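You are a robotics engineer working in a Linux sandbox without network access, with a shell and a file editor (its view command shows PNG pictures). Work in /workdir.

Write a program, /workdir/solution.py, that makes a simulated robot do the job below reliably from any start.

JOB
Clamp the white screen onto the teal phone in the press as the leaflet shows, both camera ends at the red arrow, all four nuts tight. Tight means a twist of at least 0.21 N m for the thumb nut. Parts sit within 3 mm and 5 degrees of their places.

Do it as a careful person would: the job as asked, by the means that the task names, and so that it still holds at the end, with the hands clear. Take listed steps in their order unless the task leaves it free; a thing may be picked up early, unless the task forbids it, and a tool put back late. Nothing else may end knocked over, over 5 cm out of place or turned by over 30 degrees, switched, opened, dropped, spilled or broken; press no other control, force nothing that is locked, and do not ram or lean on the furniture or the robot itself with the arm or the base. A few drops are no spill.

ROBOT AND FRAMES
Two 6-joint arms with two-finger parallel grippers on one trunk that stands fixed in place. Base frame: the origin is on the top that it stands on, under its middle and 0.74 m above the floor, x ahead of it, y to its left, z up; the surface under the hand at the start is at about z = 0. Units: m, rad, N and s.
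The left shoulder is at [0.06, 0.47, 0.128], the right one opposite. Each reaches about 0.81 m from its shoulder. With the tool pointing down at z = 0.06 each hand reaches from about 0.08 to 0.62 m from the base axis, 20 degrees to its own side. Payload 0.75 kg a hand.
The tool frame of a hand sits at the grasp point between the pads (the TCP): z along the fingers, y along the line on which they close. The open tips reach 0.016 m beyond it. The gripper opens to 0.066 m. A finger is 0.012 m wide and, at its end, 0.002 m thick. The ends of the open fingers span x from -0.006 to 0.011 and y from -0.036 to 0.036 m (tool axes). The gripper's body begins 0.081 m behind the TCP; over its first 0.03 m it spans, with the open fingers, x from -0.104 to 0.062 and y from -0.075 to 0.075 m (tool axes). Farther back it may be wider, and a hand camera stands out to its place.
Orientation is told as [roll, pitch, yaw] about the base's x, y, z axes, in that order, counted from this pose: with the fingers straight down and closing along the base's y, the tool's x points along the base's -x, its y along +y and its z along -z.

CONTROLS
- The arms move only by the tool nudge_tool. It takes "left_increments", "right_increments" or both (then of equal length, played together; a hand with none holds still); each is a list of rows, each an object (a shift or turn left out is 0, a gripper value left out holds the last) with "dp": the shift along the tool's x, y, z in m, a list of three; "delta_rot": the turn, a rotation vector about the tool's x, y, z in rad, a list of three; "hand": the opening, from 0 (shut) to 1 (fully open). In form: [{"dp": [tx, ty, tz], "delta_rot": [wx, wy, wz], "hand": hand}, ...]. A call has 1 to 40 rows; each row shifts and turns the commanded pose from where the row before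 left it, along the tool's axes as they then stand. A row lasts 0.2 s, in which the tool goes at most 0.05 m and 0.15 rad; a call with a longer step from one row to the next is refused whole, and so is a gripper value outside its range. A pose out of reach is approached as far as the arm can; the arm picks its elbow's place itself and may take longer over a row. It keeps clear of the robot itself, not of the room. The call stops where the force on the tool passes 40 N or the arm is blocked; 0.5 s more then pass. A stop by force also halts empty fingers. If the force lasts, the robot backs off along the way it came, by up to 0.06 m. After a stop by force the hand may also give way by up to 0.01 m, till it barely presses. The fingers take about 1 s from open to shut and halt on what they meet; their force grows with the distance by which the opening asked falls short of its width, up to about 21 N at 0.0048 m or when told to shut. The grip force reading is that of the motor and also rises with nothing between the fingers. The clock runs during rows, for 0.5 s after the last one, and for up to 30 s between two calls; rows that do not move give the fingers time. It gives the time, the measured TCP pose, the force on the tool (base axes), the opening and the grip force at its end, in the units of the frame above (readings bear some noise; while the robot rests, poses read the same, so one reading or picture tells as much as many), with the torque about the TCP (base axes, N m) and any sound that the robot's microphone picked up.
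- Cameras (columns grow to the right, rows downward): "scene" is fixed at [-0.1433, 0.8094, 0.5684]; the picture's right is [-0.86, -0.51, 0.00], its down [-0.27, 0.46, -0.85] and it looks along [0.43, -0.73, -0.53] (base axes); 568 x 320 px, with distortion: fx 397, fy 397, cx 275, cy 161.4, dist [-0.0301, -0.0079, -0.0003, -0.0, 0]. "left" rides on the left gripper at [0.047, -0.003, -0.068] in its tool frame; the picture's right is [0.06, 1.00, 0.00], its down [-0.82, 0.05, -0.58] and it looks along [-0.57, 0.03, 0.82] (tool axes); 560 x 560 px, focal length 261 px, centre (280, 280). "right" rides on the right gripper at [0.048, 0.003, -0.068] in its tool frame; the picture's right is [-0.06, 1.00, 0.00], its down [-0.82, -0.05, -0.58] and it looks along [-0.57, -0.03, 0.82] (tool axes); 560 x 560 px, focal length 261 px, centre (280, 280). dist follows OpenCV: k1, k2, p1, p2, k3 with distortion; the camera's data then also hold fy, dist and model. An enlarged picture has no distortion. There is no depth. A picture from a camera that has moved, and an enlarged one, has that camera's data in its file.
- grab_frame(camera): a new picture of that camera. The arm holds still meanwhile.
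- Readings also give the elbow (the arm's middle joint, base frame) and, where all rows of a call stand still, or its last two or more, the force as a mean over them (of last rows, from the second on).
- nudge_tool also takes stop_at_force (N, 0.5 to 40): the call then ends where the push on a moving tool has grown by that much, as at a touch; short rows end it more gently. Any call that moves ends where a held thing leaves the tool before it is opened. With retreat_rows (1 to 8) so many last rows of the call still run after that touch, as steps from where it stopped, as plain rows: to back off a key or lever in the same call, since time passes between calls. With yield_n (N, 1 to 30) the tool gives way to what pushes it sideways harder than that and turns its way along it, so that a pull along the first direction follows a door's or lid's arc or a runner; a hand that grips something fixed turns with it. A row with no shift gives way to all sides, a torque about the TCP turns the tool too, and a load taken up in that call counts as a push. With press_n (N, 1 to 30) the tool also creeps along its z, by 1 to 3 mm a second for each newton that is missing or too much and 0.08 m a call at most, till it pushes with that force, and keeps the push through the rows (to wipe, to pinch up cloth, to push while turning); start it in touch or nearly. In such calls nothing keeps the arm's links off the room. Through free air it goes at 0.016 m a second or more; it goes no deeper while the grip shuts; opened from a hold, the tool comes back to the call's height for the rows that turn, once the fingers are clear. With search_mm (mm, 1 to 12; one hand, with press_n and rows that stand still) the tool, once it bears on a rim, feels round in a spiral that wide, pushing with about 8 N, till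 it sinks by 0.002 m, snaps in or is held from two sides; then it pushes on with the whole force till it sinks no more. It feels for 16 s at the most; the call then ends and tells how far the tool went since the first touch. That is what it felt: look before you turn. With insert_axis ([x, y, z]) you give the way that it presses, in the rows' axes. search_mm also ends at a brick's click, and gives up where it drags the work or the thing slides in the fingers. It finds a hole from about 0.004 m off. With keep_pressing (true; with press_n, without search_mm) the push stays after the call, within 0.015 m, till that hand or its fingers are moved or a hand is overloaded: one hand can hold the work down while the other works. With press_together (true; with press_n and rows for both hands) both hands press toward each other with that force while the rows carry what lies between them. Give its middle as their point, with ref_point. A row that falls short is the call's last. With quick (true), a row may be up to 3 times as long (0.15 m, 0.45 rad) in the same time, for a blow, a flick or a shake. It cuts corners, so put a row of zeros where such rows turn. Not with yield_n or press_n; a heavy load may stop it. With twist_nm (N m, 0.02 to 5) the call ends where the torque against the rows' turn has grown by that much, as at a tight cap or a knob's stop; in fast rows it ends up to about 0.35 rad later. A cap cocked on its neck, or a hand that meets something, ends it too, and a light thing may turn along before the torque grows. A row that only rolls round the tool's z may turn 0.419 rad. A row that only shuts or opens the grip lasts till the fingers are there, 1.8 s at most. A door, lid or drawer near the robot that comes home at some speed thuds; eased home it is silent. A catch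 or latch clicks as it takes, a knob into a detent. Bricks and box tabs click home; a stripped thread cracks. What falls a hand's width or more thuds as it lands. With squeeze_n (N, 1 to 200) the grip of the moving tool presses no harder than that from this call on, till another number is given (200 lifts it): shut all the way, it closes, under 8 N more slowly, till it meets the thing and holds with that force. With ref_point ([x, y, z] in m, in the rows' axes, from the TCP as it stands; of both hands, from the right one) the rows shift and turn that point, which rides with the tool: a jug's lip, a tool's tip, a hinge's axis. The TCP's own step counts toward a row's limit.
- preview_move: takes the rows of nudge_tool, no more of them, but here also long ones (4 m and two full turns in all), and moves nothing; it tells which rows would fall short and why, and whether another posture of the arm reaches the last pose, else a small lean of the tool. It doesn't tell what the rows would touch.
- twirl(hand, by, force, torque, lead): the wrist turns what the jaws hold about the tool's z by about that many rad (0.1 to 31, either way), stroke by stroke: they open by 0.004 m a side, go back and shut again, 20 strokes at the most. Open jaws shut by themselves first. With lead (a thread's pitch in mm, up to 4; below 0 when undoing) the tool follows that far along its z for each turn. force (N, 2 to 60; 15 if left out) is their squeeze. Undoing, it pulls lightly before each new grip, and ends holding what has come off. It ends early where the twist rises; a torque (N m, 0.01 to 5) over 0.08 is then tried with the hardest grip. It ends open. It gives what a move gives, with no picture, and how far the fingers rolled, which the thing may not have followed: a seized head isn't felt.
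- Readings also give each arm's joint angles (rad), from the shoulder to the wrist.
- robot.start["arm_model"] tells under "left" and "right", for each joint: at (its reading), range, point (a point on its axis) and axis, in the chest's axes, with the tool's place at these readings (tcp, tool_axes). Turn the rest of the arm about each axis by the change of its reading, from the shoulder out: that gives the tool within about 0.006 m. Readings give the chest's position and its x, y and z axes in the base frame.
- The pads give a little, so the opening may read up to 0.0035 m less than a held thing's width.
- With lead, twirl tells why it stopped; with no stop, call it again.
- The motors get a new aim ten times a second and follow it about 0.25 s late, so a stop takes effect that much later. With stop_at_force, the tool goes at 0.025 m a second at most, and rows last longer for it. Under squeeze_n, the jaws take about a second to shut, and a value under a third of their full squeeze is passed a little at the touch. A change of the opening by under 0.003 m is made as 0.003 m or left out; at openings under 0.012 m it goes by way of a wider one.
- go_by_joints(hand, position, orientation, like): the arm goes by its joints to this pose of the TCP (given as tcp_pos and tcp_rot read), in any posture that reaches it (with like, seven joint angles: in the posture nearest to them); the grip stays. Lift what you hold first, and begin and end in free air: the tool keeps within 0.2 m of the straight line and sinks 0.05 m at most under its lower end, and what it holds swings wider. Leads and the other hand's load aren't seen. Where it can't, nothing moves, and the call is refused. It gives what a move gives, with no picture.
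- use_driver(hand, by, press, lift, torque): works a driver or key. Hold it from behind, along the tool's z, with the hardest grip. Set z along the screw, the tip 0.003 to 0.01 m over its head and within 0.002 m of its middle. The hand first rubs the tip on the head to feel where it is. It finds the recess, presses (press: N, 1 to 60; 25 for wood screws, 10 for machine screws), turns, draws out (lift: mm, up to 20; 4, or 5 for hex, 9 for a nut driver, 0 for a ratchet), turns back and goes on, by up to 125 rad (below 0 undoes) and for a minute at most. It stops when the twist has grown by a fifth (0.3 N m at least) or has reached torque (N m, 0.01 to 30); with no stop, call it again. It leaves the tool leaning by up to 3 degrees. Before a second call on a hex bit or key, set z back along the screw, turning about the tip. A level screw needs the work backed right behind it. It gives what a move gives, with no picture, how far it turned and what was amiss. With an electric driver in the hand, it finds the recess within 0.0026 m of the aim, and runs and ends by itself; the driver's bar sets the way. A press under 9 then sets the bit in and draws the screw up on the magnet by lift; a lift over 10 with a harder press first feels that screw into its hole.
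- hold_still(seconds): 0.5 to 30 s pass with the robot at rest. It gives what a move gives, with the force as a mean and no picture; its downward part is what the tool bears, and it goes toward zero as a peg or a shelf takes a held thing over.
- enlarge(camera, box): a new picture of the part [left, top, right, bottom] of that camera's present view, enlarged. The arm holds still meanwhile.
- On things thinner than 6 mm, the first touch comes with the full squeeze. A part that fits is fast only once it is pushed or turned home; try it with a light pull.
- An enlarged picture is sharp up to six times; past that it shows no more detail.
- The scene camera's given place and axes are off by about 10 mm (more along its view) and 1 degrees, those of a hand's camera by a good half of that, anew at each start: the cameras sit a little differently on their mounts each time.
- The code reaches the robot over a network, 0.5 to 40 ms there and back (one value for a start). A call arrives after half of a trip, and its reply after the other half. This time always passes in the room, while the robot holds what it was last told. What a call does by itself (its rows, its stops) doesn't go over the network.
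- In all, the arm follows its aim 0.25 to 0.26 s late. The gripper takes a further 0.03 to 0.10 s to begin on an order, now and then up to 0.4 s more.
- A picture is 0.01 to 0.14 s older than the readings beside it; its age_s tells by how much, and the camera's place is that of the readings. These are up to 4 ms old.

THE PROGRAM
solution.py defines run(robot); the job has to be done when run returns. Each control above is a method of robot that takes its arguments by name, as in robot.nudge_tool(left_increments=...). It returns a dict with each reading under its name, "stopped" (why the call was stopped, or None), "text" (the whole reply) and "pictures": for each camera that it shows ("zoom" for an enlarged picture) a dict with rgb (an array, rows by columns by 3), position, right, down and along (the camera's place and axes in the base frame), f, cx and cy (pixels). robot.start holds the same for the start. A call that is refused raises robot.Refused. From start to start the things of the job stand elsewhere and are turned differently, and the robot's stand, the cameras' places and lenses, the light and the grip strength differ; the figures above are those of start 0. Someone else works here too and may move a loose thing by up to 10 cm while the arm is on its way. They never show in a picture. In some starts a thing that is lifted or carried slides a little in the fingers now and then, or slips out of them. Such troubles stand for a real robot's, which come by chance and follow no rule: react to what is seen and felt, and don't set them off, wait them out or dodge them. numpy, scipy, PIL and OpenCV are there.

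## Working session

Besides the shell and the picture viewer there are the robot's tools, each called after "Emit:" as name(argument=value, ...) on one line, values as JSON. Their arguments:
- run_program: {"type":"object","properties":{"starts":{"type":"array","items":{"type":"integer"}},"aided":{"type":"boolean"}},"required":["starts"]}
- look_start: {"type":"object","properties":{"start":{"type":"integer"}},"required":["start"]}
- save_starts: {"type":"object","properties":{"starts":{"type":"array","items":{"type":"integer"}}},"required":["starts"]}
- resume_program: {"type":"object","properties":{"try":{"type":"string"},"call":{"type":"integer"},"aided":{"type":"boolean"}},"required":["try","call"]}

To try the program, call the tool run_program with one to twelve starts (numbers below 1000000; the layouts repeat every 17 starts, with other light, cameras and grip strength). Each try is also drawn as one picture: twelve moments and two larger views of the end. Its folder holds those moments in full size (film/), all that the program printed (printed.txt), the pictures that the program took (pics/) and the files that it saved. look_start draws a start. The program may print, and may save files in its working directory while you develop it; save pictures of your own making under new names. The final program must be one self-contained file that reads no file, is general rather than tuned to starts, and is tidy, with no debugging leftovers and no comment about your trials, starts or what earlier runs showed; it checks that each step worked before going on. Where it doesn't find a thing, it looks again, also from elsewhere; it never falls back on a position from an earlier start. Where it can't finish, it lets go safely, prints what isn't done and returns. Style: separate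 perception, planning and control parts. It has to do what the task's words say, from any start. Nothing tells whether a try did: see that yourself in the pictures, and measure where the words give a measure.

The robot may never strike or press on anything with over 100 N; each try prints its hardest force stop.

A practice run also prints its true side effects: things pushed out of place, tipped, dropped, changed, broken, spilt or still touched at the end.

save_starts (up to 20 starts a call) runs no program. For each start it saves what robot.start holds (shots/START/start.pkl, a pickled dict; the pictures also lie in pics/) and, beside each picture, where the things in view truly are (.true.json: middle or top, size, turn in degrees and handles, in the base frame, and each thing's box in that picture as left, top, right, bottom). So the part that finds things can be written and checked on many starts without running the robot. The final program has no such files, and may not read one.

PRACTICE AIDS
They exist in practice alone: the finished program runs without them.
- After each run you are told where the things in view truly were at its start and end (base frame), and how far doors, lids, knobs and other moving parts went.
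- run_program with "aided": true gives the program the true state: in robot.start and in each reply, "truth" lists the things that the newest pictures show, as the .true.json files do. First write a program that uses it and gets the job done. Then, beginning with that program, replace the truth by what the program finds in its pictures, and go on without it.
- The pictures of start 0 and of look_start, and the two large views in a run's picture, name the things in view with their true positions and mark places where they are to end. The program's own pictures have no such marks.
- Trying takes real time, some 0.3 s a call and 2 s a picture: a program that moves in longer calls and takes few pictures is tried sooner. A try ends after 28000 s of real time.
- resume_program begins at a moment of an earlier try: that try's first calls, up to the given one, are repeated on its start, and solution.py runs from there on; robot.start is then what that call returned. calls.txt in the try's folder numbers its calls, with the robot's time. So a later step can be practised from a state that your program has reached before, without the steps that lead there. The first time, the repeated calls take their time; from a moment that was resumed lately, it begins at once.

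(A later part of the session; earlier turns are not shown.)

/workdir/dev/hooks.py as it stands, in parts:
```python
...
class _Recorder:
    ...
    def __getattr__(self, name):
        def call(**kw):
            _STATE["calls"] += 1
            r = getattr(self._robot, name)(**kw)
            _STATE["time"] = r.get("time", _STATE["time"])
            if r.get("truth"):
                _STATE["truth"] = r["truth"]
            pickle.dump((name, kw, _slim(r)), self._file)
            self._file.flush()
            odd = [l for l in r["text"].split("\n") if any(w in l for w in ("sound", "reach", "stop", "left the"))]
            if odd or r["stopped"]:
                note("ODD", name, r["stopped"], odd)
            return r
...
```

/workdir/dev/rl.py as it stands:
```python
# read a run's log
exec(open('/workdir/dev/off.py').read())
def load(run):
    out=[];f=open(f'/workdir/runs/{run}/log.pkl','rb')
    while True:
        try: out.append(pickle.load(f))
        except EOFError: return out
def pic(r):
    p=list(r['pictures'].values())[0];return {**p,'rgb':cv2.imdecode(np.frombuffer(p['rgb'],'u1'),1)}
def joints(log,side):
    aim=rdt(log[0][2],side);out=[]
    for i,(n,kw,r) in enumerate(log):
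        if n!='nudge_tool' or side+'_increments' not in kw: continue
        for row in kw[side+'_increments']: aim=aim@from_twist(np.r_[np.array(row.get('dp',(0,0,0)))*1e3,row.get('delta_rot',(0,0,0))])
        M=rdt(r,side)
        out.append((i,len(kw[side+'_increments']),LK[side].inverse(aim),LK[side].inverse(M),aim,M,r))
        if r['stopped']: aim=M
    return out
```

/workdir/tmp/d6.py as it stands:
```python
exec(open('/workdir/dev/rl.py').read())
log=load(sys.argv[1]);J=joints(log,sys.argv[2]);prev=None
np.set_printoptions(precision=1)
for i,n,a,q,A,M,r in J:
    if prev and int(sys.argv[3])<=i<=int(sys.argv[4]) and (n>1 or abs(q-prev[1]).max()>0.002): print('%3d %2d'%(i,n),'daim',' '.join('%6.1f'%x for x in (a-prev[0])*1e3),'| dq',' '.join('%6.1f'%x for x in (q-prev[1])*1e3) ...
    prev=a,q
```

Emit:
run_program(starts=[0,2,3,4,6,8,9,10,11,12,13,16], aided=true)

```text
start 0: the program did not end by itself; ended at 83 s after 54 calls; force stops 0; side effects: none; picture: runs/023_start0/film.png
truly, at the start (base frame, m): press base middle [0.401, 0.031, 0.028], turned -96.0 degrees; silicone pad middle [0.24, 0.275, 0.013], turned -96.0 degrees; teal phone body middle [0.257, 0.424, 0.014], turned -96.0 degrees; screen bezel middle [0.328, 0.266, 0.012], turned -96.0 degrees; white touch screen middle [0.344, 0.415, 0.012], turned -96.0 degrees; yellow cushion middle [0.415, 0.256, 0.014], turned -96.0 degrees; corner block middle [0.221, 0.083, 0.012], turned -145.0 degrees; spacer sleeve middle [0.272, 0.035, 0.011], turned -32.0 degrees; corner block middle [0.426, -0.139, 0.012], turned 0.0 degrees; spacer sleeve middle [0.383, -0.117, 0.011], turned 126.0 degrees; corner block middle [0.192, -0.291, 0.012], turned 167.0 degrees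; spacer sleeve middle [0.474, -0.109, 0.011], turned 94.0 degrees; corner block middle [0.301, -0.121, 0.012], turned -76.0 degrees; spacer sleeve middle [0.273, -0.19, 0.011], turned -159.0 degrees; pressure plate middle [0.512, -0.318, 0.02], turned 25.0 degrees; thumb nut middle [0.192, -0.071, 0.008], turned 17.0 degrees
truly, at the end (base frame, m): press base middle [0.401, 0.031, 0.028], turned -96.0 degrees; silicone pad middle [0.24, 0.275, 0.013], turned -96.0 degrees; teal phone body middle [0.257, 0.424, 0.014], turned -96.0 degrees; screen bezel middle [0.328, 0.266, 0.012], turned -96.0 degrees; white touch screen middle [0.344, 0.415, 0.012], turned -96.0 degrees; yellow cushion middle [0.415, 0.256, 0.014], turned -96.0 degrees; corner block middle [0.221, 0.083, 0.012], turned -145.0 degrees; spacer sleeve middle [0.272, 0.035, 0.011], turned -32.0 degrees; corner block middle [0.426, -0.139, 0.012], turned 0.0 degrees; spacer sleeve middle [0.383, -0.117, 0.011], turned 126.0 degrees; corner block middle [0.192, -0.291, 0.012], turned 167.0 degrees; corner block middle [0.301, -0.121, 0.012], turned -76.0 degrees; spacer sleeve middle [0.273, -0.19, 0.011], turned -159.0 degrees; pressure plate middle [0.512, -0.318, 0.02], turned 25.0 degrees; thumb nut middle [0.192, -0.071, 0.008], turned 17.0 degrees; thumb nut middle [0.343, -0.179, 0.008], turned 97.0 degrees

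start 2: the program did not end by itself; ended at 89 s after 54 calls; force stops 0; side effects: none; picture: runs/023_start2/film.png
truly, at the start (base frame, m): press base middle [0.365, -0.02, 0.028], turned -90.0 degrees; silicone pad middle [0.211, 0.207, 0.013], turned -93.0 degrees; teal phone body middle [0.218, 0.357, 0.014], turned -93.0 degrees; screen bezel middle [0.299, 0.203, 0.012], turned -93.0 degrees; white touch screen middle [0.306, 0.353, 0.012], turned -93.0 degrees; yellow cushion middle [0.387, 0.199, 0.014], turned -93.0 degrees; corner block middle [0.477, -0.011, 0.012], turned -9.0 degrees; spacer sleeve middle [0.131, -0.359, 0.011], turned 26.0 degrees; corner block middle [0.232, -0.017, 0.012], turned -152.0 degrees; spacer sleeve middle [0.242, 0.057, 0.011], turned 7.0 degrees; corner block middle [0.165, -0.067, 0.012], turned -104.0 degrees; spacer sleeve middle [0.265, -0.396, 0.011], turned 160.0 degrees; corner block middle [0.196, -0.197, 0.012], turned 12.0 degrees; spacer sleeve middle [0.393, -0.452, 0.011], turned -56.0 degrees; pressure plate middle [0.454, -0.275, 0.02], turned -87.0 degrees; thumb nut middle [0.24, -0.07, 0.008], turned -76.0 degrees
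truly, at the end (base frame, m): press base middle [0.365, -0.02, 0.028], turned -90.0 degrees; silicone pad middle [0.211, 0.207, 0.013], turned -93.0 degrees; teal phone body middle [0.218, 0.357, 0.014], turned -93.0 degrees; screen bezel middle [0.299, 0.203, 0.012], turned -93.0 degrees; white touch screen middle [0.306, 0.353, 0.012], turned -93.0 degrees; yellow cushion middle [0.387, 0.199, 0.014], turned -93.0 degrees; corner block middle [0.477, -0.011, 0.012], turned -9.0 degrees; spacer sleeve middle [0.131, -0.359, 0.011], turned 26.0 degrees; corner block middle [0.232, -0.017, 0.012], turned -152.0 degrees; spacer sleeve middle [0.242, 0.057, 0.011], turned 7.0 degrees; corner block middle [0.165, -0.067, 0.012], turned -104.0 degrees; spacer sleeve middle [0.265, -0.396, 0.011], turned 160.0 degrees; corner block middle [0.196, -0.197, 0.012], turned 12.0 degrees; spacer sleeve middle [0.393, -0.452, 0.011], turned -56.0 degrees; pressure plate middle [0.454, -0.275, 0.02], turned -87.0 degrees; thumb nut middle [0.24, -0.07, 0.008], turned -76.0 degrees

start 3: the program ran to its end; ended at 1974 s after 1403 calls; force stops 0; side effects: none; picture: runs/023_start3/film.png
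truly, at the start (base frame, m): press base middle [0.302, -0.053, 0.028], turned 134.0 degrees; silicone pad middle [0.252, 0.213, 0.013], turned -100.0 degrees; teal phone body middle [0.277, 0.361, 0.014], turned -100.0 degrees; screen bezel middle [0.339, 0.199, 0.012], turned -100.0 degrees; white touch screen middle [0.364, 0.347, 0.012], turned -100.0 degrees; yellow cushion middle [0.426, 0.184, 0.014], turned -100.0 degrees; corner block middle [0.1, -0.259, 0.012], turned -119.0 degrees; spacer sleeve middle [0.385, -0.303, 0.011], turned -112.0 degrees; corner block middle [0.426, -0.311, 0.012], turned 1.0 degrees; spacer sleeve middle [0.3, -0.281, 0.011], turned 57.0 degrees; corner block middle [0.41, -0.368, 0.012], turned -120.0 degrees; spacer sleeve middle [0.482, 0.057, 0.011], turned -82.0 degrees; corner block middle [0.249, -0.325, 0.012], turned -172.0 degrees; spacer sleeve middle [0.042, -0.219, 0.011], turned -114.0 degrees; pressure plate middle [0.566, -0.398, 0.02], turned 125.0 degrees; thumb nut middle [0.33, -0.205, 0.008], turned 7.0 degrees
truly, at the end (base frame, m): press base middle [0.302, -0.053, 0.028], turned 134.0 degrees; spacer sleeve middle [0.275, 0.041, 0.029], turned -105.0 degrees; pressure plate middle [0.302, -0.053, 0.059], turned -46.0 degrees; thumb nut middle [0.328, -0.147, 0.057], turned 16.0 degrees; thumb nut middle [0.209, -0.023, 0.057], turned 105.0 degrees; thumb nut middle [0.395, -0.083, 0.057], turned 81.0 degrees; thumb nut middle [0.275, 0.041, 0.057], turned 30.0 degrees; phone parts rest middle [0.347, 0.273, 0.006], turned -100.0 degrees

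start 4: the program did not end by itself; ended at 43 s after 32 calls; force stops 0; side effects: none; picture: runs/023_start4/film.png
truly, at the start (base frame, m): press base middle [0.392, -0.068, 0.028], turned -90.0 degrees; silicone pad middle [0.246, 0.187, 0.013], turned -72.0 degrees; teal phone body middle [0.199, 0.329, 0.014], turned -72.0 degrees; screen bezel middle [0.33, 0.214, 0.012], turned -72.0 degrees; white touch screen middle [0.282, 0.357, 0.012], turned -72.0 degrees; yellow cushion middle [0.413, 0.242, 0.014], turned -72.0 degrees; corner block middle [0.324, -0.223, 0.012], turned -76.0 degrees; spacer sleeve middle [0.255, -0.037, 0.011], turned 167.0 degrees; corner block middle [0.274, -0.14, 0.012], turned 147.0 degrees; spacer sleeve middle [0.274, 0.053, 0.011], turned -44.0 degrees; corner block middle [0.367, -0.315, 0.012], turned -164.0 degrees; spacer sleeve middle [0.445, -0.428, 0.011], turned 164.0 degrees; corner block middle [0.273, -0.206, 0.012], turned -7.0 degrees; spacer sleeve middle [0.38, -0.248, 0.011], turned -65.0 degrees; pressure plate middle [0.47, -0.29, 0.02], turned -90.0 degrees; thumb nut middle [0.283, -0.091, 0.008], turned 99.0 degrees
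truly, at the end (base frame, m): press base middle [0.392, -0.068, 0.028], turned -90.0 degrees; silicone pad middle [0.246, 0.187, 0.013], turned -72.0 degrees; teal phone body middle [0.199, 0.329, 0.014], turned -72.0 degrees; screen bezel middle [0.33, 0.214, 0.012], turned -72.0 degrees; white touch screen middle [0.282, 0.357, 0.012], turned -72.0 degrees; yellow cushion middle [0.413, 0.242, 0.014], turned -72.0 degrees; corner block middle [0.324, -0.223, 0.012], turned -76.0 degrees; spacer sleeve middle [0.255, -0.037, 0.011], turned 167.0 degrees; corner block middle [0.274, -0.14, 0.012], turned 147.0 degrees; spacer sleeve middle [0.274, 0.053, 0.011], turned -44.0 degrees; corner block middle [0.367, -0.315, 0.012], turned -164.0 degrees; spacer sleeve middle [0.445, -0.428, 0.011], turned 164.0 degrees; corner block middle [0.273, -0.206, 0.012], turned -7.0 degrees; spacer sleeve middle [0.38, -0.248, 0.011], turned -65.0 degrees; pressure plate middle [0.47, -0.29, 0.02], turned -90.0 degrees; thumb nut middle [0.283, -0.091, 0.008], turned 99.0 degrees

start 6: the program did not end by itself; ended at 44 s after 32 calls; force stops 0; side effects: none; picture: runs/023_start6/film.png
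truly, at the start (base frame, m): press base middle [0.365, -0.03, 0.028], turned -90.0 degrees; silicone pad middle [0.244, 0.199, 0.013], turned -79.0 degrees; teal phone body middle [0.217, 0.347, 0.014], turned -79.0 degrees; screen bezel middle [0.331, 0.216, 0.012], turned -79.0 degrees; white touch screen middle [0.303, 0.363, 0.012], turned -79.0 degrees; yellow cushion middle [0.417, 0.232, 0.014], turned -79.0 degrees; corner block middle [0.369, -0.178, 0.012], turned -174.0 degrees; spacer sleeve middle [0.231, -0.034, 0.011], turned -8.0 degrees; corner block middle [0.397, -0.31, 0.012], turned 63.0 degrees; spacer sleeve middle [0.217, -0.261, 0.011], turned -137.0 degrees; corner block middle [0.269, -0.276, 0.012], turned -28.0 degrees; spacer sleeve middle [0.109, -0.189, 0.011], turned -20.0 degrees; corner block middle [0.415, -0.382, 0.012], turned -171.0 degrees; spacer sleeve middle [0.149, -0.119, 0.011], turned 13.0 degrees; pressure plate middle [0.589, -0.363, 0.02], turned 163.0 degrees; thumb nut middle [0.467, -0.201, 0.008], turned 62.0 degrees
truly, at the end (base frame, m): press base middle [0.365, -0.03, 0.028], turned -90.0 degrees; silicone pad middle [0.244, 0.199, 0.013], turned -79.0 degrees; teal phone body middle [0.217, 0.347, 0.014], turned -79.0 degrees; screen bezel middle [0.331, 0.216, 0.012], turned -79.0 degrees; white touch screen middle [0.303, 0.363, 0.012], turned -79.0 degrees; yellow cushion middle [0.417, 0.232, 0.014], turned -79.0 degrees; corner block middle [0.369, -0.178, 0.012], turned -174.0 degrees; spacer sleeve middle [0.231, -0.034, 0.011], turned -8.0 degrees; corner block middle [0.397, -0.31, 0.012], turned 63.0 degrees; spacer sleeve middle [0.217, -0.261, 0.011], turned -137.0 degrees; corner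 block middle [0.269, -0.276, 0.012], turned -28.0 degrees; spacer sleeve middle [0.109, -0.189, 0.011], turned -20.0 degrees; corner block middle [0.415, -0.382, 0.012], turned -171.0 degrees; spacer sleeve middle [0.149, -0.119, 0.011], turned 13.0 degrees; pressure plate middle [0.589, -0.363, 0.02], turned 163.0 degrees; thumb nut middle [0.467, -0.201, 0.008], turned 62.0 degrees

start 8: the program ran to its end; ended at 498 s after 321 calls; force stops 0; side effects: none; picture: runs/023_start8/film.png
truly, at the start (base frame, m): press base middle [0.339, 0.08, 0.028], turned -96.0 degrees; silicone pad middle [0.278, 0.292, 0.013], turned -83.0 degrees; teal phone body middle [0.26, 0.441, 0.014], turned -83.0 degrees; screen bezel middle [0.365, 0.303, 0.012], turned -83.0 degrees; white touch screen middle [0.347, 0.451, 0.012], turned -83.0 degrees; yellow cushion middle [0.453, 0.313, 0.014], turned -83.0 degrees; corner block middle [0.337, -0.116, 0.012], turned 29.0 degrees; spacer sleeve middle [0.502, -0.029, 0.011], turned 82.0 degrees; corner block middle [0.208, -0.283, 0.012], turned -66.0 degrees; spacer sleeve middle [0.461, -0.021, 0.011], turned 125.0 degrees; corner block middle [0.159, 0.128, 0.012], turned -164.0 degrees; spacer sleeve middle [0.122, 0.076, 0.011], turned 74.0 degrees; corner block middle [0.191, 0.012, 0.012], turned -45.0 degrees; spacer sleeve middle [0.456, -0.347, 0.011], turned 85.0 degrees; pressure plate middle [0.461, -0.181, 0.02], turned -87.0 degrees; thumb nut middle [0.235, -0.072, 0.008], turned 6.0 degrees
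truly, at the end (base frame, m): press base middle [0.339, 0.08, 0.028], turned -96.0 degrees; silicone pad middle [0.339, 0.08, 0.02], turned -96.0 degrees; teal phone body middle [0.339, 0.079, 0.025], turned -96.0 degrees; screen bezel middle [0.339, 0.079, 0.029], turned -96.0 degrees; white touch screen middle [0.347, 0.451, 0.012], turned -83.0 degrees; yellow cushion middle [0.453, 0.313, 0.014], turned -83.0 degrees; corner block middle [0.307, 0.024, 0.024], turned 174.0 degrees; spacer sleeve middle [0.502, -0.029, 0.011], turned 82.0 degrees; corner block middle [0.358, 0.019, 0.024], turned -96.0 degrees; spacer sleeve middle [0.461, -0.021, 0.011], turned 125.0 degrees; corner block middle [0.32, 0.141, 0.024], turned 84.0 degrees; spacer sleeve middle [0.122, 0.076, 0.011], turned 74.0 degrees; corner block middle [0.371, 0.135, 0.024], turned -6.0 degrees; spacer sleeve middle [0.456, -0.347, 0.011], turned 85.0 degrees; pressure plate middle [0.461, -0.181, 0.02], turned -87.0 degrees; thumb nut middle [0.235, -0.072, 0.008], turned 6.0 degrees
<run_path>.Trouble: no arm can bring a bezel to its seat

start 9: the program ran to its end; ended at 1980 s after 1415 calls; force stops 1, the hardest at 40 N; side effects: none; picture: runs/023_start9/film.png
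truly, at the start (base frame, m): press base middle [0.236, -0.051, 0.028], turned -83.0 degrees; silicone pad middle [0.254, 0.173, 0.013], turned -67.0 degrees; teal phone body middle [0.196, 0.312, 0.014], turned -67.0 degrees; screen bezel middle [0.335, 0.208, 0.012], turned -67.0 degrees; white touch screen middle [0.277, 0.346, 0.012], turned -67.0 degrees; yellow cushion middle [0.416, 0.242, 0.014], turned -67.0 degrees; corner block middle [0.188, -0.478, 0.012], turned -65.0 degrees; spacer sleeve middle [0.084, -0.143, 0.011], turned -140.0 degrees; corner block middle [0.307, -0.241, 0.012], turned -64.0 degrees; spacer sleeve middle [0.169, -0.258, 0.011], turned -45.0 degrees; corner block middle [0.351, -0.048, 0.012], turned -64.0 degrees; spacer sleeve middle [0.488, -0.138, 0.011], turned -130.0 degrees; corner block middle [0.293, -0.289, 0.012], turned -143.0 degrees; spacer sleeve middle [0.272, -0.455, 0.011], turned 175.0 degrees; pressure plate middle [0.47, -0.29, 0.02], turned -90.0 degrees; thumb nut middle [0.388, -0.135, 0.008], turned -144.0 degrees
truly, at the end (base frame, m): press base middle [0.234, -0.053, 0.028], turned -83.0 degrees; pressure plate middle [0.234, -0.053, 0.059], turned -83.0 degrees; thumb nut middle [0.199, -0.144, 0.057], turned -126.0 degrees; thumb nut middle [0.269, 0.038, 0.057], turned 97.0 degrees; thumb nut middle [0.178, 0.027, 0.057], turned 150.0 degrees; thumb nut middle [0.29, -0.132, 0.057], turned -158.0 degrees; phone parts rest middle [0.302, 0.275, 0.006], turned -67.0 degrees

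start 10: the simulator could not run this start; take another

start 11: the program did not end by itself; ended at 43 s after 32 calls; force stops 0; side effects: none; picture: runs/023_start11/film.png
truly, at the start (base frame, m): press base middle [0.361, -0.032, 0.028], turned 90.0 degrees; silicone pad middle [0.196, 0.254, 0.013], turned -110.0 degrees; teal phone body middle [0.248, 0.395, 0.014], turned -110.0 degrees; screen bezel middle [0.278, 0.223, 0.012], turned -110.0 degrees; white touch screen middle [0.331, 0.364, 0.012], turned -110.0 degrees; yellow cushion middle [0.361, 0.193, 0.014], turned -110.0 degrees; corner block middle [0.372, -0.196, 0.012], turned -124.0 degrees; spacer sleeve middle [0.256, -0.025, 0.011], turned 151.0 degrees; corner block middle [0.227, 0.051, 0.012], turned 159.0 degrees; spacer sleeve middle [0.383, -0.443, 0.011], turned -139.0 degrees; corner block middle [0.247, -0.445, 0.012], turned -17.0 degrees; spacer sleeve middle [0.212, -0.294, 0.011], turned -4.0 degrees; corner block middle [0.125, -0.107, 0.012], turned -53.0 degrees; spacer sleeve middle [0.243, -0.092, 0.011], turned 25.0 degrees; pressure plate middle [0.47, -0.29, 0.02], turned -90.0 degrees; thumb nut middle [0.302, -0.217, 0.008], turned 106.0 degrees
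truly, at the end (base frame, m): press base middle [0.361, -0.032, 0.028], turned 90.0 degrees; silicone pad middle [0.196, 0.254, 0.013], turned -110.0 degrees; teal phone body middle [0.248, 0.395, 0.014], turned -110.0 degrees; screen bezel middle [0.278, 0.223, 0.012], turned -110.0 degrees; white touch screen middle [0.331, 0.364, 0.012], turned -110.0 degrees; yellow cushion middle [0.361, 0.193, 0.014], turned -110.0 degrees; corner block middle [0.372, -0.196, 0.012], turned -124.0 degrees; spacer sleeve middle [0.256, -0.025, 0.011], turned 151.0 degrees; corner block middle [0.227, 0.051, 0.012], turned 159.0 degrees; spacer sleeve middle [0.383, -0.443, 0.011], turned -139.0 degrees; corner block middle [0.247, -0.445, 0.012], turned -17.0 degrees; spacer sleeve middle [0.212, -0.294, 0.011], turned -4.0 degrees; corner block middle [0.125, -0.107, 0.012], turned -53.0 degrees; spacer sleeve middle [0.243, -0.092, 0.011], turned 25.0 degrees; pressure plate middle [0.47, -0.29, 0.02], turned -90.0 degrees; thumb nut middle [0.302, -0.217, 0.008], turned 106.0 degrees

start 12: the program ran to its end; ended at 1848 s after 1209 calls; force stops 21, the hardest at 40 N; side effects: none; picture: runs/023_start12/film.png
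truly, at the start (base frame, m): press base middle [0.382, 0.061, 0.028], turned -72.0 degrees; silicone pad middle [0.292, 0.272, 0.013], turned -88.0 degrees; teal phone body middle [0.285, 0.421, 0.014], turned -88.0 degrees; screen bezel middle [0.38, 0.275, 0.012], turned -88.0 degrees; white touch screen middle [0.373, 0.425, 0.012], turned -88.0 degrees; yellow cushion middle [0.467, 0.279, 0.014], turned -88.0 degrees; corner block middle [0.22, 0.046, 0.012], turned -27.0 degrees; spacer sleeve middle [0.186, 0.105, 0.011], turned -67.0 degrees; corner block middle [0.017, -0.145, 0.012], turned 145.0 degrees; spacer sleeve middle [0.372, -0.396, 0.011], turned 176.0 degrees; corner block middle [0.205, -0.143, 0.012], turned -39.0 degrees; spacer sleeve middle [0.139, 0.057, 0.011], turned -91.0 degrees; corner block middle [0.277, -0.372, 0.012], turned -20.0 degrees; spacer sleeve middle [0.359, -0.333, 0.011], turned 37.0 degrees; pressure plate middle [0.461, -0.223, 0.02], turned -94.0 degrees; thumb nut middle [0.227, -0.038, 0.008], turned 73.0 degrees
truly, at the end (base frame, m): press base middle [0.382, 0.061, 0.028], turned -72.0 degrees; spacer sleeve middle [0.364, -0.035, 0.029], turned 70.0 degrees; pressure plate middle [0.381, 0.06, 0.059], turned 108.0 degrees; thumb nut middle [0.312, 0.129, 0.057], turned 89.0 degrees; thumb nut middle [0.399, 0.157, 0.057], turned 102.0 degrees; thumb nut middle [0.291, -0.221, 0.008], turned 113.0 degrees; thumb nut middle [0.364, -0.035, 0.057], turned 94.0 degrees; press leaflet middle [0.633, 0.033, 0.133], turned -90.0 degrees; phone parts rest middle [0.372, 0.35, 0.006], turned -88.0 degrees
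<run_path>.Stopped: stopped in row 11 (left hand): the force on the tool passed its limit at 40 N (the readings are from after the stop); the commanded pose is now the measured one

start 13: the program did not end by itself; ended at 74 s after 45 calls; force stops 0; side effects: none; picture: runs/023_start13/film.png
truly, at the start (base frame, m): press base middle [0.443, -0.035, 0.028], turned 95.0 degrees; silicone pad middle [0.23, 0.192, 0.013], turned -87.0 degrees; teal phone body middle [0.222, 0.342, 0.014], turned -87.0 degrees; screen bezel middle [0.318, 0.197, 0.012], turned -87.0 degrees; white touch screen middle [0.31, 0.346, 0.012], turned -87.0 degrees; yellow cushion middle [0.406, 0.202, 0.014], turned -87.0 degrees; corner block middle [0.296, 0.014, 0.012], turned -141.0 degrees; spacer sleeve middle [0.079, -0.332, 0.011], turned -27.0 degrees; corner block middle [0.222, 0.075, 0.012], turned -87.0 degrees; spacer sleeve middle [0.117, -0.249, 0.011], turned 74.0 degrees; corner block middle [0.236, -0.205, 0.012], turned -82.0 degrees; spacer sleeve middle [0.175, -0.118, 0.011], turned 139.0 degrees; corner block middle [0.26, -0.097, 0.012], turned -41.0 degrees; spacer sleeve middle [0.277, -0.15, 0.011], turned 1.0 degrees; pressure plate middle [0.448, -0.282, 0.02], turned -92.0 degrees; thumb nut middle [0.331, -0.117, 0.008], turned -94.0 degrees
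truly, at the end (base frame, m): press base middle [0.443, -0.035, 0.028], turned 95.0 degrees; silicone pad middle [0.23, 0.192, 0.013], turned -87.0 degrees; teal phone body middle [0.222, 0.342, 0.014], turned -87.0 degrees; screen bezel middle [0.318, 0.197, 0.012], turned -87.0 degrees; white touch screen middle [0.31, 0.346, 0.012], turned -87.0 degrees; yellow cushion middle [0.406, 0.202, 0.014], turned -87.0 degrees; corner block middle [0.296, 0.014, 0.012], turned -141.0 degrees; spacer sleeve middle [0.079, -0.332, 0.011], turned -27.0 degrees; corner block middle [0.222, 0.075, 0.012], turned -87.0 degrees; spacer sleeve middle [0.117, -0.249, 0.011], turned 74.0 degrees; corner block middle [0.236, -0.205, 0.012], turned -82.0 degrees; spacer sleeve middle [0.175, -0.118, 0.011], turned 139.0 degrees; corner block middle [0.26, -0.097, 0.012], turned -41.0 degrees; spacer sleeve middle [0.277, -0.15, 0.011], turned 1.0 degrees; pressure plate middle [0.448, -0.282, 0.02], turned -92.0 degrees; thumb nut middle [0.331, -0.117, 0.008], turned -94.0 degrees

start 16: the program ran to its end; ended at 2092 s after 1535 calls; force stops 23, the hardest at 40 N; side effects: none; picture: runs/023_start16/film.png
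truly, at the start (base frame, m): press base middle [0.398, 0.0, 0.028], turned -2.0 degrees; silicone pad middle [0.252, 0.345, 0.013], turned -98.0 degrees; teal phone body middle [0.273, 0.494, 0.014], turned -98.0 degrees; screen bezel middle [0.339, 0.333, 0.012], turned -98.0 degrees; white touch screen middle [0.36, 0.481, 0.012], turned -98.0 degrees; yellow cushion middle [0.426, 0.32, 0.014], turned -98.0 degrees; corner block middle [0.336, 0.103, 0.012], turned -42.0 degrees; spacer sleeve middle [0.132, -0.268, 0.011], turned 81.0 degrees; corner block middle [0.337, -0.228, 0.012], turned 103.0 degrees; spacer sleeve middle [0.219, 0.207, 0.011], turned 8.0 degrees; corner block middle [0.274, 0.156, 0.012], turned 2.0 degrees; spacer sleeve middle [0.335, -0.145, 0.011], turned 178.0 degrees; corner block middle [0.169, 0.025, 0.012], turned -87.0 degrees; spacer sleeve middle [0.107, -0.126, 0.011], turned -142.0 degrees; pressure plate middle [0.441, -0.25, 0.02], turned -87.0 degrees; thumb nut middle [0.187, 0.088, 0.008], turned 163.0 degrees
truly, at the end (base frame, m): press base middle [0.412, 0.017, 0.028], turned -10.0 degrees; spacer sleeve middle [0.335, 0.078, 0.029], turned -3.0 degrees; pressure plate middle [0.412, 0.018, 0.059], turned 170.0 degrees; thumb nut middle [0.336, 0.078, 0.057], turned -158.0 degrees; thumb nut middle [0.281, -0.144, 0.008], turned 74.0 degrees; thumb nut middle [0.319, -0.013, 0.057], turned -113.0 degrees; thumb nut middle [0.28, -0.263, 0.008], turned 165.0 degrees; press leaflet middle [0.63, 0.083, 0.133], turned -90.0 degrees; phone parts rest middle [0.346, 0.407, 0.006], turned -98.0 degrees
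<run_path>.Stopped: stopped in row 12 (left hand): the force on the tool passed its limit at 40 N (the readings are from after the stop); the commanded pose is now the measured one
```

```bash
cd /workdir; free -m; nproc; cat /sys/fs/cgroup/memory.max /sys/fs/cgroup/memory.events /sys/fs/cgroup/memory.peak 2>/dev/null; for s in 0 4 13; do echo == $s; ls runs/023_start$s; cat runs/023_start$s/printed.txt | tail -5; cat runs/023_start$s/out.txt | tail -3; done; for s in 3 8 9 12 16; do tail -1 runs/023_start$s/out.txt; done; df -h /workdir | tail -1
```

```text
               total        used        free      shared  buff/cache   available
Mem:            3984         365        3478          13         369        3619
Swap:              0           0           0
2
== 0
calls.txt
film
film.png
log.pkl
out.txt
pics
printed.txt
solution.py
== 4
calls.txt
film
film.png
log.pkl
out.txt
pics
printed.txt
solution.py
== 13
calls.txt
film
film.png
log.pkl
out.txt
pics
printed.txt
solution.py
[1403 1974s] end; real 3975 s, cpu 192 s
[321 498s] end; real 1201 s, cpu 164 s
[1415 1980s] end; real 4116 s, cpu 203 s
[1209 1848s] end; real 4041 s, cpu 205 s
[1535 2092s] end; real 4675 s, cpu 197 s
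/dev/vda        252G  3.5G   78G   5% /
```

```bash
cd /workdir; for s in 3 8 9 12 16; do echo "=== $s"; grep -E "TROUBLE|ODD|PUSH|PULL|pulled|SLID|table|Error" runs/023_start$s/out.txt | cut -c1-150 | head -32; done
```

```text
=== 3
[222 393s] PUSH [313.95 -99.62  37.33] 15.83
[548 851s] hold [ 0.48 -0.02  2.09  0.15  0.63 -0.36] gap 27.0 SLID
[676 1028s] ODD nudge_tool stopped in row 9 (right hand): the held thing left the tool; the commanded pose is now the measured one ['stopped in row 9 
[676 1028s] TROUBLE stopped in row 9 (right hand): the held thing left the tool; the commanded pose is now the measured one
[875 1283s] hold [-1.43 -0.02 -1.56  0.22 -0.13 -6.99] gap 25.2 SLID
[1081 1586s] hold [ 0.97  0.38  3.3  -2.12 -0.09  1.97] gap 27.3 SLID
=== 8
[197 325s] ODD nudge_tool stopped in row 3 (left hand): it sank and bears again, or is held from two sides; the commanded pose is now the measured one
[274 421s] hold [-0.5   0.05 -1.94  0.08 -0.89 -0.13] gap 57.5 SLID
[291 439s] PUSH [311.91  82.47  40.17] 10.17
[297 450s] TROUBLE the bezel is not in its seat
[299 454s] TROUBLE no arm can bring a bezel to its seat
[301 458s] TROUBLE no arm can bring a bezel to its seat
[303 462s] TROUBLE no arm can bring a bezel to its seat
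[305 466s] TROUBLE no arm can bring a bezel to its seat
[307 470s] TROUBLE no arm can bring a bezel to its seat
[309 474s] TROUBLE no arm can bring a bezel to its seat
[311 478s] TROUBLE no arm can bring a bezel to its seat
[313 483s] TROUBLE no arm can bring a bezel to its seat
[315 486s] TROUBLE no arm can bring a bezel to its seat
[317 490s] TROUBLE no arm can bring a bezel to its seat
[319 494s] TROUBLE no arm can bring a bezel to its seat
=== 9
[126 221s] ODD nudge_tool stopped in row 3 (right hand): it sank and bears again, or is held from two sides; the commanded pose is now the measured on
[156 265s] ODD nudge_tool stopped in row 3 (right hand): it sank and bears again, or is held from two sides; the commanded pose is now the measured on
[161 271s] PLAN corner block right cost 2.07 tilt 30 table [ 300. -260.]
[206 354s] ODD nudge_tool stopped in row 3 (right hand): it sank and bears again, or is held from two sides; the commanded pose is now the measured on
[234 396s] TROUBLE as the silicone pad is held, the fingers do not fit into the press
[256 432s] hold [-2.71 -0.02  3.53 -0.43 -0.31  0.55] gap 57.4 SLID
[316 508s] hold [-1.39  0.14 -2.48  0.08  0.14  0.05] gap 57.4 SLID
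[336 536s] PUSH [215.33 -56.21  38.52] 8.52
[587 869s] ODD nudge_tool stopped in row 2 (right hand): the force on the tool passed its limit at 40 N (the readings are from after the stop); the co
[587 869s] TROUBLE stopped in row 2 (right hand): the force on the tool passed its limit at 40 N (the readings are from after the stop); the commanded
[588 870s] ODD nudge_tool None ['stops so far: 1, the hardest at 40 N']
[589 878s] ODD nudge_tool None ['stops so far: 1, the hardest at 40 N']
[590 879s] ODD nudge_tool None ['stops so far: 1, the hardest at 40 N']
[592 882s] ODD nudge_tool None ['stops so far: 1, the hardest at 40 N']
[593 883s] ODD nudge_tool None ['stops so far: 1, the hardest at 40 N']
[594 884s] ODD nudge_tool None ['stops so far: 1, the hardest at 40 N']
[595 886s] ODD nudge_tool None ['stops so far: 1, the hardest at 40 N']
[596 888s] ODD nudge_tool None ['stops so far: 1, the hardest at 40 N']
[597 892s] ODD nudge_tool None ['stops so far: 1, the hardest at 40 N']
[598 893s] ODD nudge_tool None ['stops so far: 1, the hardest at 40 N']
[600 896s] ODD nudge_tool None ['stops so far: 1, the hardest at 40 N']
[601 896s] ODD nudge_tool None ['stops so far: 1, the hardest at 40 N']
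[603 898s] ODD nudge_tool None ['stops so far: 1, the hardest at 40 N']
[604 899s] ODD nudge_tool None ['stops so far: 1, the hardest at 40 N']
[605 901s] ODD nudge_tool None ['stops so far: 1, the hardest at 40 N']
[606 902s] ODD nudge_tool None ['stops so far: 1, the hardest at 40 N']
[607 904s] ODD nudge_tool None ['stops so far: 1, the hardest at 40 N']
[608 905s] ODD nudge_tool None ['stops so far: 1, the hardest at 40 N']
[610 909s] ODD nudge_tool None ['stops so far: 1, the hardest at 40 N']
[611 910s] ODD nudge_tool None ['stops so far: 1, the hardest at 40 N']
[613 911s] ODD nudge_tool None ['stops so far: 1, the hardest at 40 N']
[615 913s] ODD nudge_tool None ['stops so far: 1, the hardest at 40 N']
=== 12
[75 150s] hold [ 1.31 -0.05  5.17 -0.12  4.35 -0.18] gap 22.9 SLID
[90 173s] ODD nudge_tool stopped in row 3 (left hand): it sank and bears again, or is held from two sides; the commanded pose is now the measured one 
[103 197s] PLAN corner block right cost 0.68 tilt 6 table [180.   0.]
[276 479s] PUSH [411.4   26.43  35.82] 14.32
[383 614s] hold [-2.16  0.07  0.45  0.24 -0.09  0.04] gap 56.1 SLID
[543 845s] hold [-0.51 -0.13  6.8   0.3   2.2  -0.08] gap 19.7 SLID
[556 864s] TROUBLE the pressure plate is not in its seat
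[584 907s] ODD nudge_tool stopped in row 3 (left hand): it sank and bears again, or is held from two sides; the commanded pose is now the measured one
[791 1187s] hold [ 0.64  0.04  2.18 -0.24  0.91 -0.26] gap 26.9 SLID
[911 1350s] PLAN thumb nut right cost 0.03 tilt 0 table [200.   0.]
[1080 1597s] PULL [-26.16 -35.05   0.  ]
[1084 1607s] pulled [-29.   -25.36   0.  ] [(array([382.,  61.,  28.]), -72.0, 0, [0.0, 0.056])] [-4.6, 37.4, 0.3]
[1085 1611s] pulled [-29.1  -24.56   0.  ] [(array([382.,  61.,  28.]), -72.0, 0, [0.0, 0.056])] [-1.0, 32.3, 3.0]
[1086 1615s] pulled [-31.54 -15.4   -0.  ] [(array([382.,  61.,  28.]), -72.0, 0, [0.0, 0.056])] [17.7, 11.5, 3.6]
[1087 1620s] ODD nudge_tool stopped in row 18 (left hand): the force on the tool passed its limit at 40 N (the readings are from after the stop); the 
[1087 1620s] TROUBLE stopped in row 18 (left hand): the force on the tool passed its limit at 40 N (the readings are from after the stop); the command
[1088 1621s] ODD nudge_tool None ['stops so far: 1, the hardest at 40 N']
[1089 1623s] ODD nudge_tool None ['stops so far: 1, the hardest at 40 N']
[1089 1623s] PULL [-26.16 -35.05   0.  ]
[1090 1625s] ODD nudge_tool None ['stops so far: 1, the hardest at 40 N']
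[1091 1627s] ODD nudge_tool None ['stops so far: 1, the hardest at 40 N']
[1092 1628s] ODD nudge_tool None ['stops so far: 1, the hardest at 40 N']
[1093 1631s] ODD nudge_tool stopped in row 11 (left hand): the force on the tool passed its limit at 40 N (the readings are from after the stop); the 
[1093 1631s] TROUBLE stopped in row 11 (left hand): the force on the tool passed its limit at 40 N (the readings are from after the stop); the command
[1094 1633s] ODD nudge_tool None ['stops so far: 2, the hardest at 40 N']
[1095 1635s] ODD nudge_tool None ['stops so far: 2, the hardest at 40 N']
[1095 1635s] PULL [-26.16 -35.05   0.  ]
[1096 1636s] ODD nudge_tool None ['stops so far: 2, the hardest at 40 N']
[1097 1638s] ODD nudge_tool None ['stops so far: 2, the hardest at 40 N']
[1098 1640s] ODD nudge_tool None ['stops so far: 2, the hardest at 40 N']
[1099 1642s] ODD nudge_tool stopped in row 11 (left hand): the force on the tool passed its limit at 40 N (the readings are from after the stop); the 
[1099 1642s] TROUBLE stopped in row 11 (left hand): the force on the tool passed its limit at 40 N (the readings are from after the stop); the command
=== 16
[124 202s] ODD nudge_tool stopped in row 3 (left hand): it sank and bears again, or is held from two sides; the commanded pose is now the measured one
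[278 454s] hold [-0.83 -0.1   7.82  0.4   0.39  0.49] gap 57.5 SLID
[325 514s] PUSH [399.13  16.31  39.73] 9.73
[332 530s] PUSH [397.88 -31.24  34.16] 4.16
[338 542s] PUSH [339.77  -4.81  34.34] 4.34
[344 551s] TROUBLE the bezel is not in its seat
[358 569s] hold [ 0.22 -0.06 -2.48  0.01  0.19 -0.26] gap 57.8 SLID
[375 586s] TROUBLE the bezel is not in its seat
[410 636s] PUSH [339.45  -1.76  35.07] 5.07
[416 647s] TROUBLE the bezel is not in its seat
[431 670s] hold [-4.33  0.02 -0.47 -4.97  5.91  0.46] gap 57.8 SLID
[500 759s] hold [ 1.12 -0.38  1.79  0.49 -3.06 -0.5 ] gap 56.2 SLID
[617 923s] hold [-1.61 -0.19 -2.25  1.09  0.31 -0.48] gap 16.7 SLID
[651 977s] hold [-1.51  0.08 -1.92  0.92 -0.57  0.01] gap 19.7 SLID
[679 1019s] hold [-1.94  0.05 -0.94 -0.03 -0.26 -8.51] gap 25.1 SLID
[880 1264s] TROUBLE the nut is not to be seen on its stud
[1197 1605s] hold [ 1.01  0.08  2.14 -0.21  0.31 -1.24] gap 25.1 SLID
[1397 1843s] PULL [-47.43  14.36   0.  ]
[1401 1853s] ODD nudge_tool stopped in row 11 (left hand): the force on the tool passed its limit at 40 N (the readings are from after the stop); the 
[1401 1853s] TROUBLE stopped in row 11 (left hand): the force on the tool passed its limit at 40 N (the readings are from after the stop); the command
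[1402 1855s] ODD nudge_tool None ['stops so far: 1, the hardest at 40 N']
[1403 1857s] ODD nudge_tool None ['stops so far: 1, the hardest at 40 N']
[1403 1857s] PULL [-47.43  14.36   0.  ]
[1404 1859s] ODD nudge_tool None ['stops so far: 1, the hardest at 40 N']
[1405 1861s] ODD nudge_tool None ['stops so far: 1, the hardest at 40 N']
[1406 1863s] ODD nudge_tool None ['stops so far: 1, the hardest at 40 N']
[1407 1864s] ODD nudge_tool stopped in row 5 (left hand): the force on the tool passed its limit at 40 N (the readings are from after the stop); the c
[1407 1864s] TROUBLE stopped in row 5 (left hand): the force on the tool passed its limit at 40 N (the readings are from after the stop); the commande
[1408 1866s] ODD nudge_tool None ['stops so far: 2, the hardest at 40 N']
[1409 1868s] ODD nudge_tool None ['stops so far: 2, the hardest at 40 N']
[1409 1868s] PULL [-47.43  14.36   0.  ]
[1410 1870s] ODD nudge_tool None ['stops so far: 2, the hardest at 40 N']
```

```bash
cd /workdir; sed -i 's/if any(w in l for w in ("sound", "reach", "stop", "left the"))\]/if any(w in l for w in ("sound", "reach", "left the")) and "stopped in" not in l]/' dev/hooks.py; cat tmp/v.py; grep -v "ODD nudge_tool None" runs/023_start12/out.txt | awk -F'[][ ]' '$2>=1070 && $2<=1100' | cut -c1-170; python tmp/d6.py 023_start12 left 1080 1095 | cut -c1-220; grep -v "ODD nudge_tool None" runs/023_start8/out.txt | awk -F'[][ ]' '$2>=262 && $2<=299' | cut -c1-170
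```

```text
# v.py RUN ncols size idx...   (idx = call number as in out.txt; shows the last picture at or before it)
exec(open('/workdir/dev/rl.py').read())
import re
run=sys.argv[1];log=load(run);off=int(re.findall(r'\[(\d+) ',open(f'/workdir/runs/{run}/out.txt').readline())[0]) if '_RESUME = (' in open(f'/workdir/runs/{run}/solution.py').read() else 0
if off: off=int(re.findall(r'_RESUME = \((\d+)',open(f'/workdir/runs/{run}/solution.py').read())[0])
S=int(sys.argv[3]);ims=[]
for a in sys.argv[4:]:
    i=min(int(a)-off,len(log)-1)
    while not log[i][2]['pictures']: i-=1
    im=cv2.resize(np.ascontiguousarray(pic(log[i][2])['rgb'][::-1,::-1]),(S,S),interpolation=cv2.INTER_AREA);im=(255*(im/255)**.8).astype('u1')
    cv2.putText(im,str(i+off),(5,25),0,0.8,(255,0,0),2);ims.append(im)
montage(ims,int(sys.argv[2]))
[1070 1586s] twist 0.28 idle 0.08 q6 0.256 gap 25.2 [(array([400., 157.,  57.]), 103.0, 0, [0.049, 0.064])]
[1074 1590s] twist 0.30 idle 0.08 q6 0.277 gap 25.2 [(array([400., 157.,  57.]), 102.0, 0, [0.049, 0.064])]
[1080 1597s] check press [-0.74 -0.61  0.    0.    0.    0.38] [(array([382.,  61.,  28.]), -72.0, 0, [0.0, 0.056])]
[1080 1597s] checkpoint
[1080 1597s] PULL [-26.16 -35.05   0.  ]
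[1084 1607s] pulled [-29.   -25.36   0.  ] [(array([382.,  61.,  28.]), -72.0, 0, [0.0, 0.056])] [-4.6, 37.4, 0.3]
[1085 1611s] pulled [-29.1  -24.56   0.  ] [(array([382.,  61.,  28.]), -72.0, 0, [0.0, 0.056])] [-1.0, 32.3, 3.0]
[1086 1615s] pulled [-31.54 -15.4   -0.  ] [(array([382.,  61.,  28.]), -72.0, 0, [0.0, 0.056])] [17.7, 11.5, 3.6]
[1087 1620s] ODD nudge_tool stopped in row 18 (left hand): the force on the tool passed its limit at 40 N (the readings are from after the stop); the commanded pose is no
[1087 1620s] TROUBLE stopped in row 18 (left hand): the force on the tool passed its limit at 40 N (the readings are from after the stop); the commanded pose is now the m
[1089 1623s] PULL [-26.16 -35.05   0.  ]
[1093 1631s] ODD nudge_tool stopped in row 11 (left hand): the force on the tool passed its limit at 40 N (the readings are from after the stop); the commanded pose is no
[1093 1631s] TROUBLE stopped in row 11 (left hand): the force on the tool passed its limit at 40 N (the readings are from after the stop); the commanded pose is now the m
[1095 1635s] PULL [-26.16 -35.05   0.  ]
[1099 1642s] ODD nudge_tool stopped in row 11 (left hand): the force on the tool passed its limit at 40 N (the readings are from after the stop); the commanded pose is no
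[1099 1642s] TROUBLE stopped in row 11 (left hand): the force on the tool passed its limit at 40 N (the readings are from after the stop); the commanded pose is now the m
1081  5 daim  -10.3   14.0  239.6  -11.7 -249.1  349.9 | dq   -7.9   11.3  232.2   -9.1 -244.9  341.1 | lead  -2.4   3.9  16.5  -0.5 -10.1   3.0 | [-2.3  0.7 -7. ] [4.1, -3.4, 5.7]
1082  7 daim   -1.1   20.0   80.2    7.4 -101.5    0.7 | dq   -1.1   18.5   93.6    1.3 -114.7    5.3 | lead  -2.4   5.4   3.0   5.7   3.1  -1.5 | [-1.2  1.3 -3.7] [5.0, -4.8, 4.6]
1083  2 daim    0.0    0.0    0.0    0.0    0.0    0.0 | dq    0.7    1.5   -1.3   -2.1    5.9    4.2 | lead  -3.1   3.9   4.3   7.8  -2.8  -5.7 | [-0.6  0.6 -3.3] [-9.9, 13.4, 0.1]
1084 16 daim  -77.6   58.3 -110.2   -9.6   51.8  -80.8 | dq  -21.1   55.3  -98.8   38.0   63.8  -63.7 | lead -59.6   6.9  -7.1 -39.8 -14.8 -22.8 | [-29.9 -26.4  -1.8] [-4.6, 37.4, 0.3]
1085 16 daim   -9.3    3.0   -5.5   -0.0   -6.6   -9.3 | dq   -2.8    4.6   -8.2    5.5    5.5  -11.3 | lead -66.0   5.3  -4.3 -45.3 -26.9 -20.7 | [-32.8 -30.4  -1.8] [-1.0, 32.3, 3.0]
1086 18 daim   -9.3   -0.2   -0.7   -0.1    2.3   -9.3 | dq   -8.8    5.1  -15.9    6.4  -25.6    3.2 | lead -66.5  -0.1  10.9 -51.8   0.9 -33.2 | [-39.6 -23.7  -3.4] [17.7, 11.5, 3.6]
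1087 18 daim   -9.4  -31.1   16.5   -0.0    7.2   -9.3 | dq   -0.1  -10.7   19.5    0.4  -18.6    3.9 | lead -75.8 -20.5   7.8 -52.2  26.7 -46.3 | [-45.6 -23.6   8.3] [-3.7, 4.2, 0.0]
1088  2 daim   75.8   20.5   -7.8   52.2  -26.7   46.3 | dq    0.2    0.3   -0.5   -0.0    0.2    0.2 | lead  -0.2  -0.3   0.5   0.0  -0.2  -0.2 | [-0.1  0.   0. ] [-1.7, 1.9, -0.5]
1089  7 daim    0.2  -37.0 -179.2   -0.8  195.9   13.0 | dq   -0.4  -10.6 -172.9   -1.0  197.1    5.8 | lead   0.5 -26.6  -5.8   0.2  -1.3   7.0 | [ 1.  -0.8 16.2] [-1.2, 2.4, -7.8]
1090  4 daim   34.5  -68.5  203.9  -49.8 -122.9   54.2 | dq   32.4  -68.1  184.5  -46.2 -112.6   56.2 | lead   2.7 -27.0  13.7  -3.4 -11.7   5.0 | [ 0.4  0.7 10.1] [13.4, -18.3, 3.1]
1091  7 daim   -0.7   53.8   79.4    0.0 -101.7   -9.4 | dq    2.2   12.1   85.4   -4.6 -107.5   -1.4 | lead  -0.2  14.6   7.7   1.3  -5.9  -3.1 | [-0.9  1.4 -9.9] [0.2, -1.5, 4.9]
1092  2 daim    0.0    0.0    0.0    0.0    0.0    0.0 | dq   -2.5    1.8   -1.3   -1.2    2.0   -3.2 | lead   2.2  12.8   9.0   2.4  -7.9   0.1 | [ 0.4  2.2 -9.3] [1.5, -1.7, 6.6]
1093 16 daim  -84.7   51.6 -114.4    0.8   51.5  -81.8 | dq  -12.1   27.6  -47.8   29.5   49.7  -21.8 | lead -70.5  36.8 -57.6 -26.3  -6.1 -59.9 | [-27.  -35.8  -2.6] [2.6, -3.4, 2.4]
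1094  2 daim   70.5  -36.8   57.6   26.3    6.1   59.9 | dq    0.4    0.2   -0.6   -0.9    0.8    1.5 | lead  -0.4  -0.2   0.6   0.9  -0.8  -1.5 | [ 0.   0.  -0.1] [-1.7, 4.6, -1.3]
1095  6 daim    0.2  -39.1 -157.6   -0.3  177.0    9.3 | dq    0.3  -17.0 -143.3   -1.7  172.4    2.0 | lead  -0.5 -22.3 -13.6   2.3   3.8   5.8 | [ 1.3 -1.3 15.8] [-0.4, 1.7, -8.3]
[262 406s] RESULT phone sup 0.90 col 1.00 seen 0.87 [ 0.61 -0.67 -1.01 -0.45 -0.17 -0.11]
[262 406s] checkpoint
[262 406s] PLAN bezel left cost 0.61 tilt 0 seat [337.56  81.9 ]
[270 417s] take bezel at [362.51 304.11   9.64] err [ 0.24  0.27  0.48 -0.26  0.05  0.4 ]
[274 421s] hold [-0.5   0.05 -1.94  0.08 -0.89 -0.13] gap 57.5 SLID
[277 425s] hold [ 0.33 -0.03 -0.13  0.05  0.   -0.  ] gap 57.5 
[279 426s] press [ 0.05  0.06 -0.02 -0.05 -0.02 -0.03]
[282 429s] press [-0.24 -0.19 -0.11 -0.02 -0.    0.  ]
[284 431s] hold [-0.25 -0.02 -0.03  0.06  0.13 -0.04] gap 57.5 
[284 431s] ready [-1.57  0.15 15.64  0.32  0.17 -0.24] room -0.47
[285 433s] above [-0.84  0.    9.56  0.1   0.12  0.19]
[286 434s] down [-0.32 -0.27  7.06 -0.13  0.02  0.26]
[291 439s] RESULT bezel sup 0.82 col 1.00 seen 0.64 [-0.32 -1.33  3.27  8.11 14.24  0.37]
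[291 439s] PUSH [311.91  82.47  40.17] 10.17
[294 448s] pushed [ -0.44  -0.53 -10.62  -0.49  -0.16  -0.34]
[297 450s] RESULT bezel sup 0.86 col 1.00 seen 0.57 [-3.1  -2.53  5.47  5.12  6.24  1.68]
[297 450s] TROUBLE the bezel is not in its seat
[299 454s] TROUBLE no arm can bring a bezel to its seat
```

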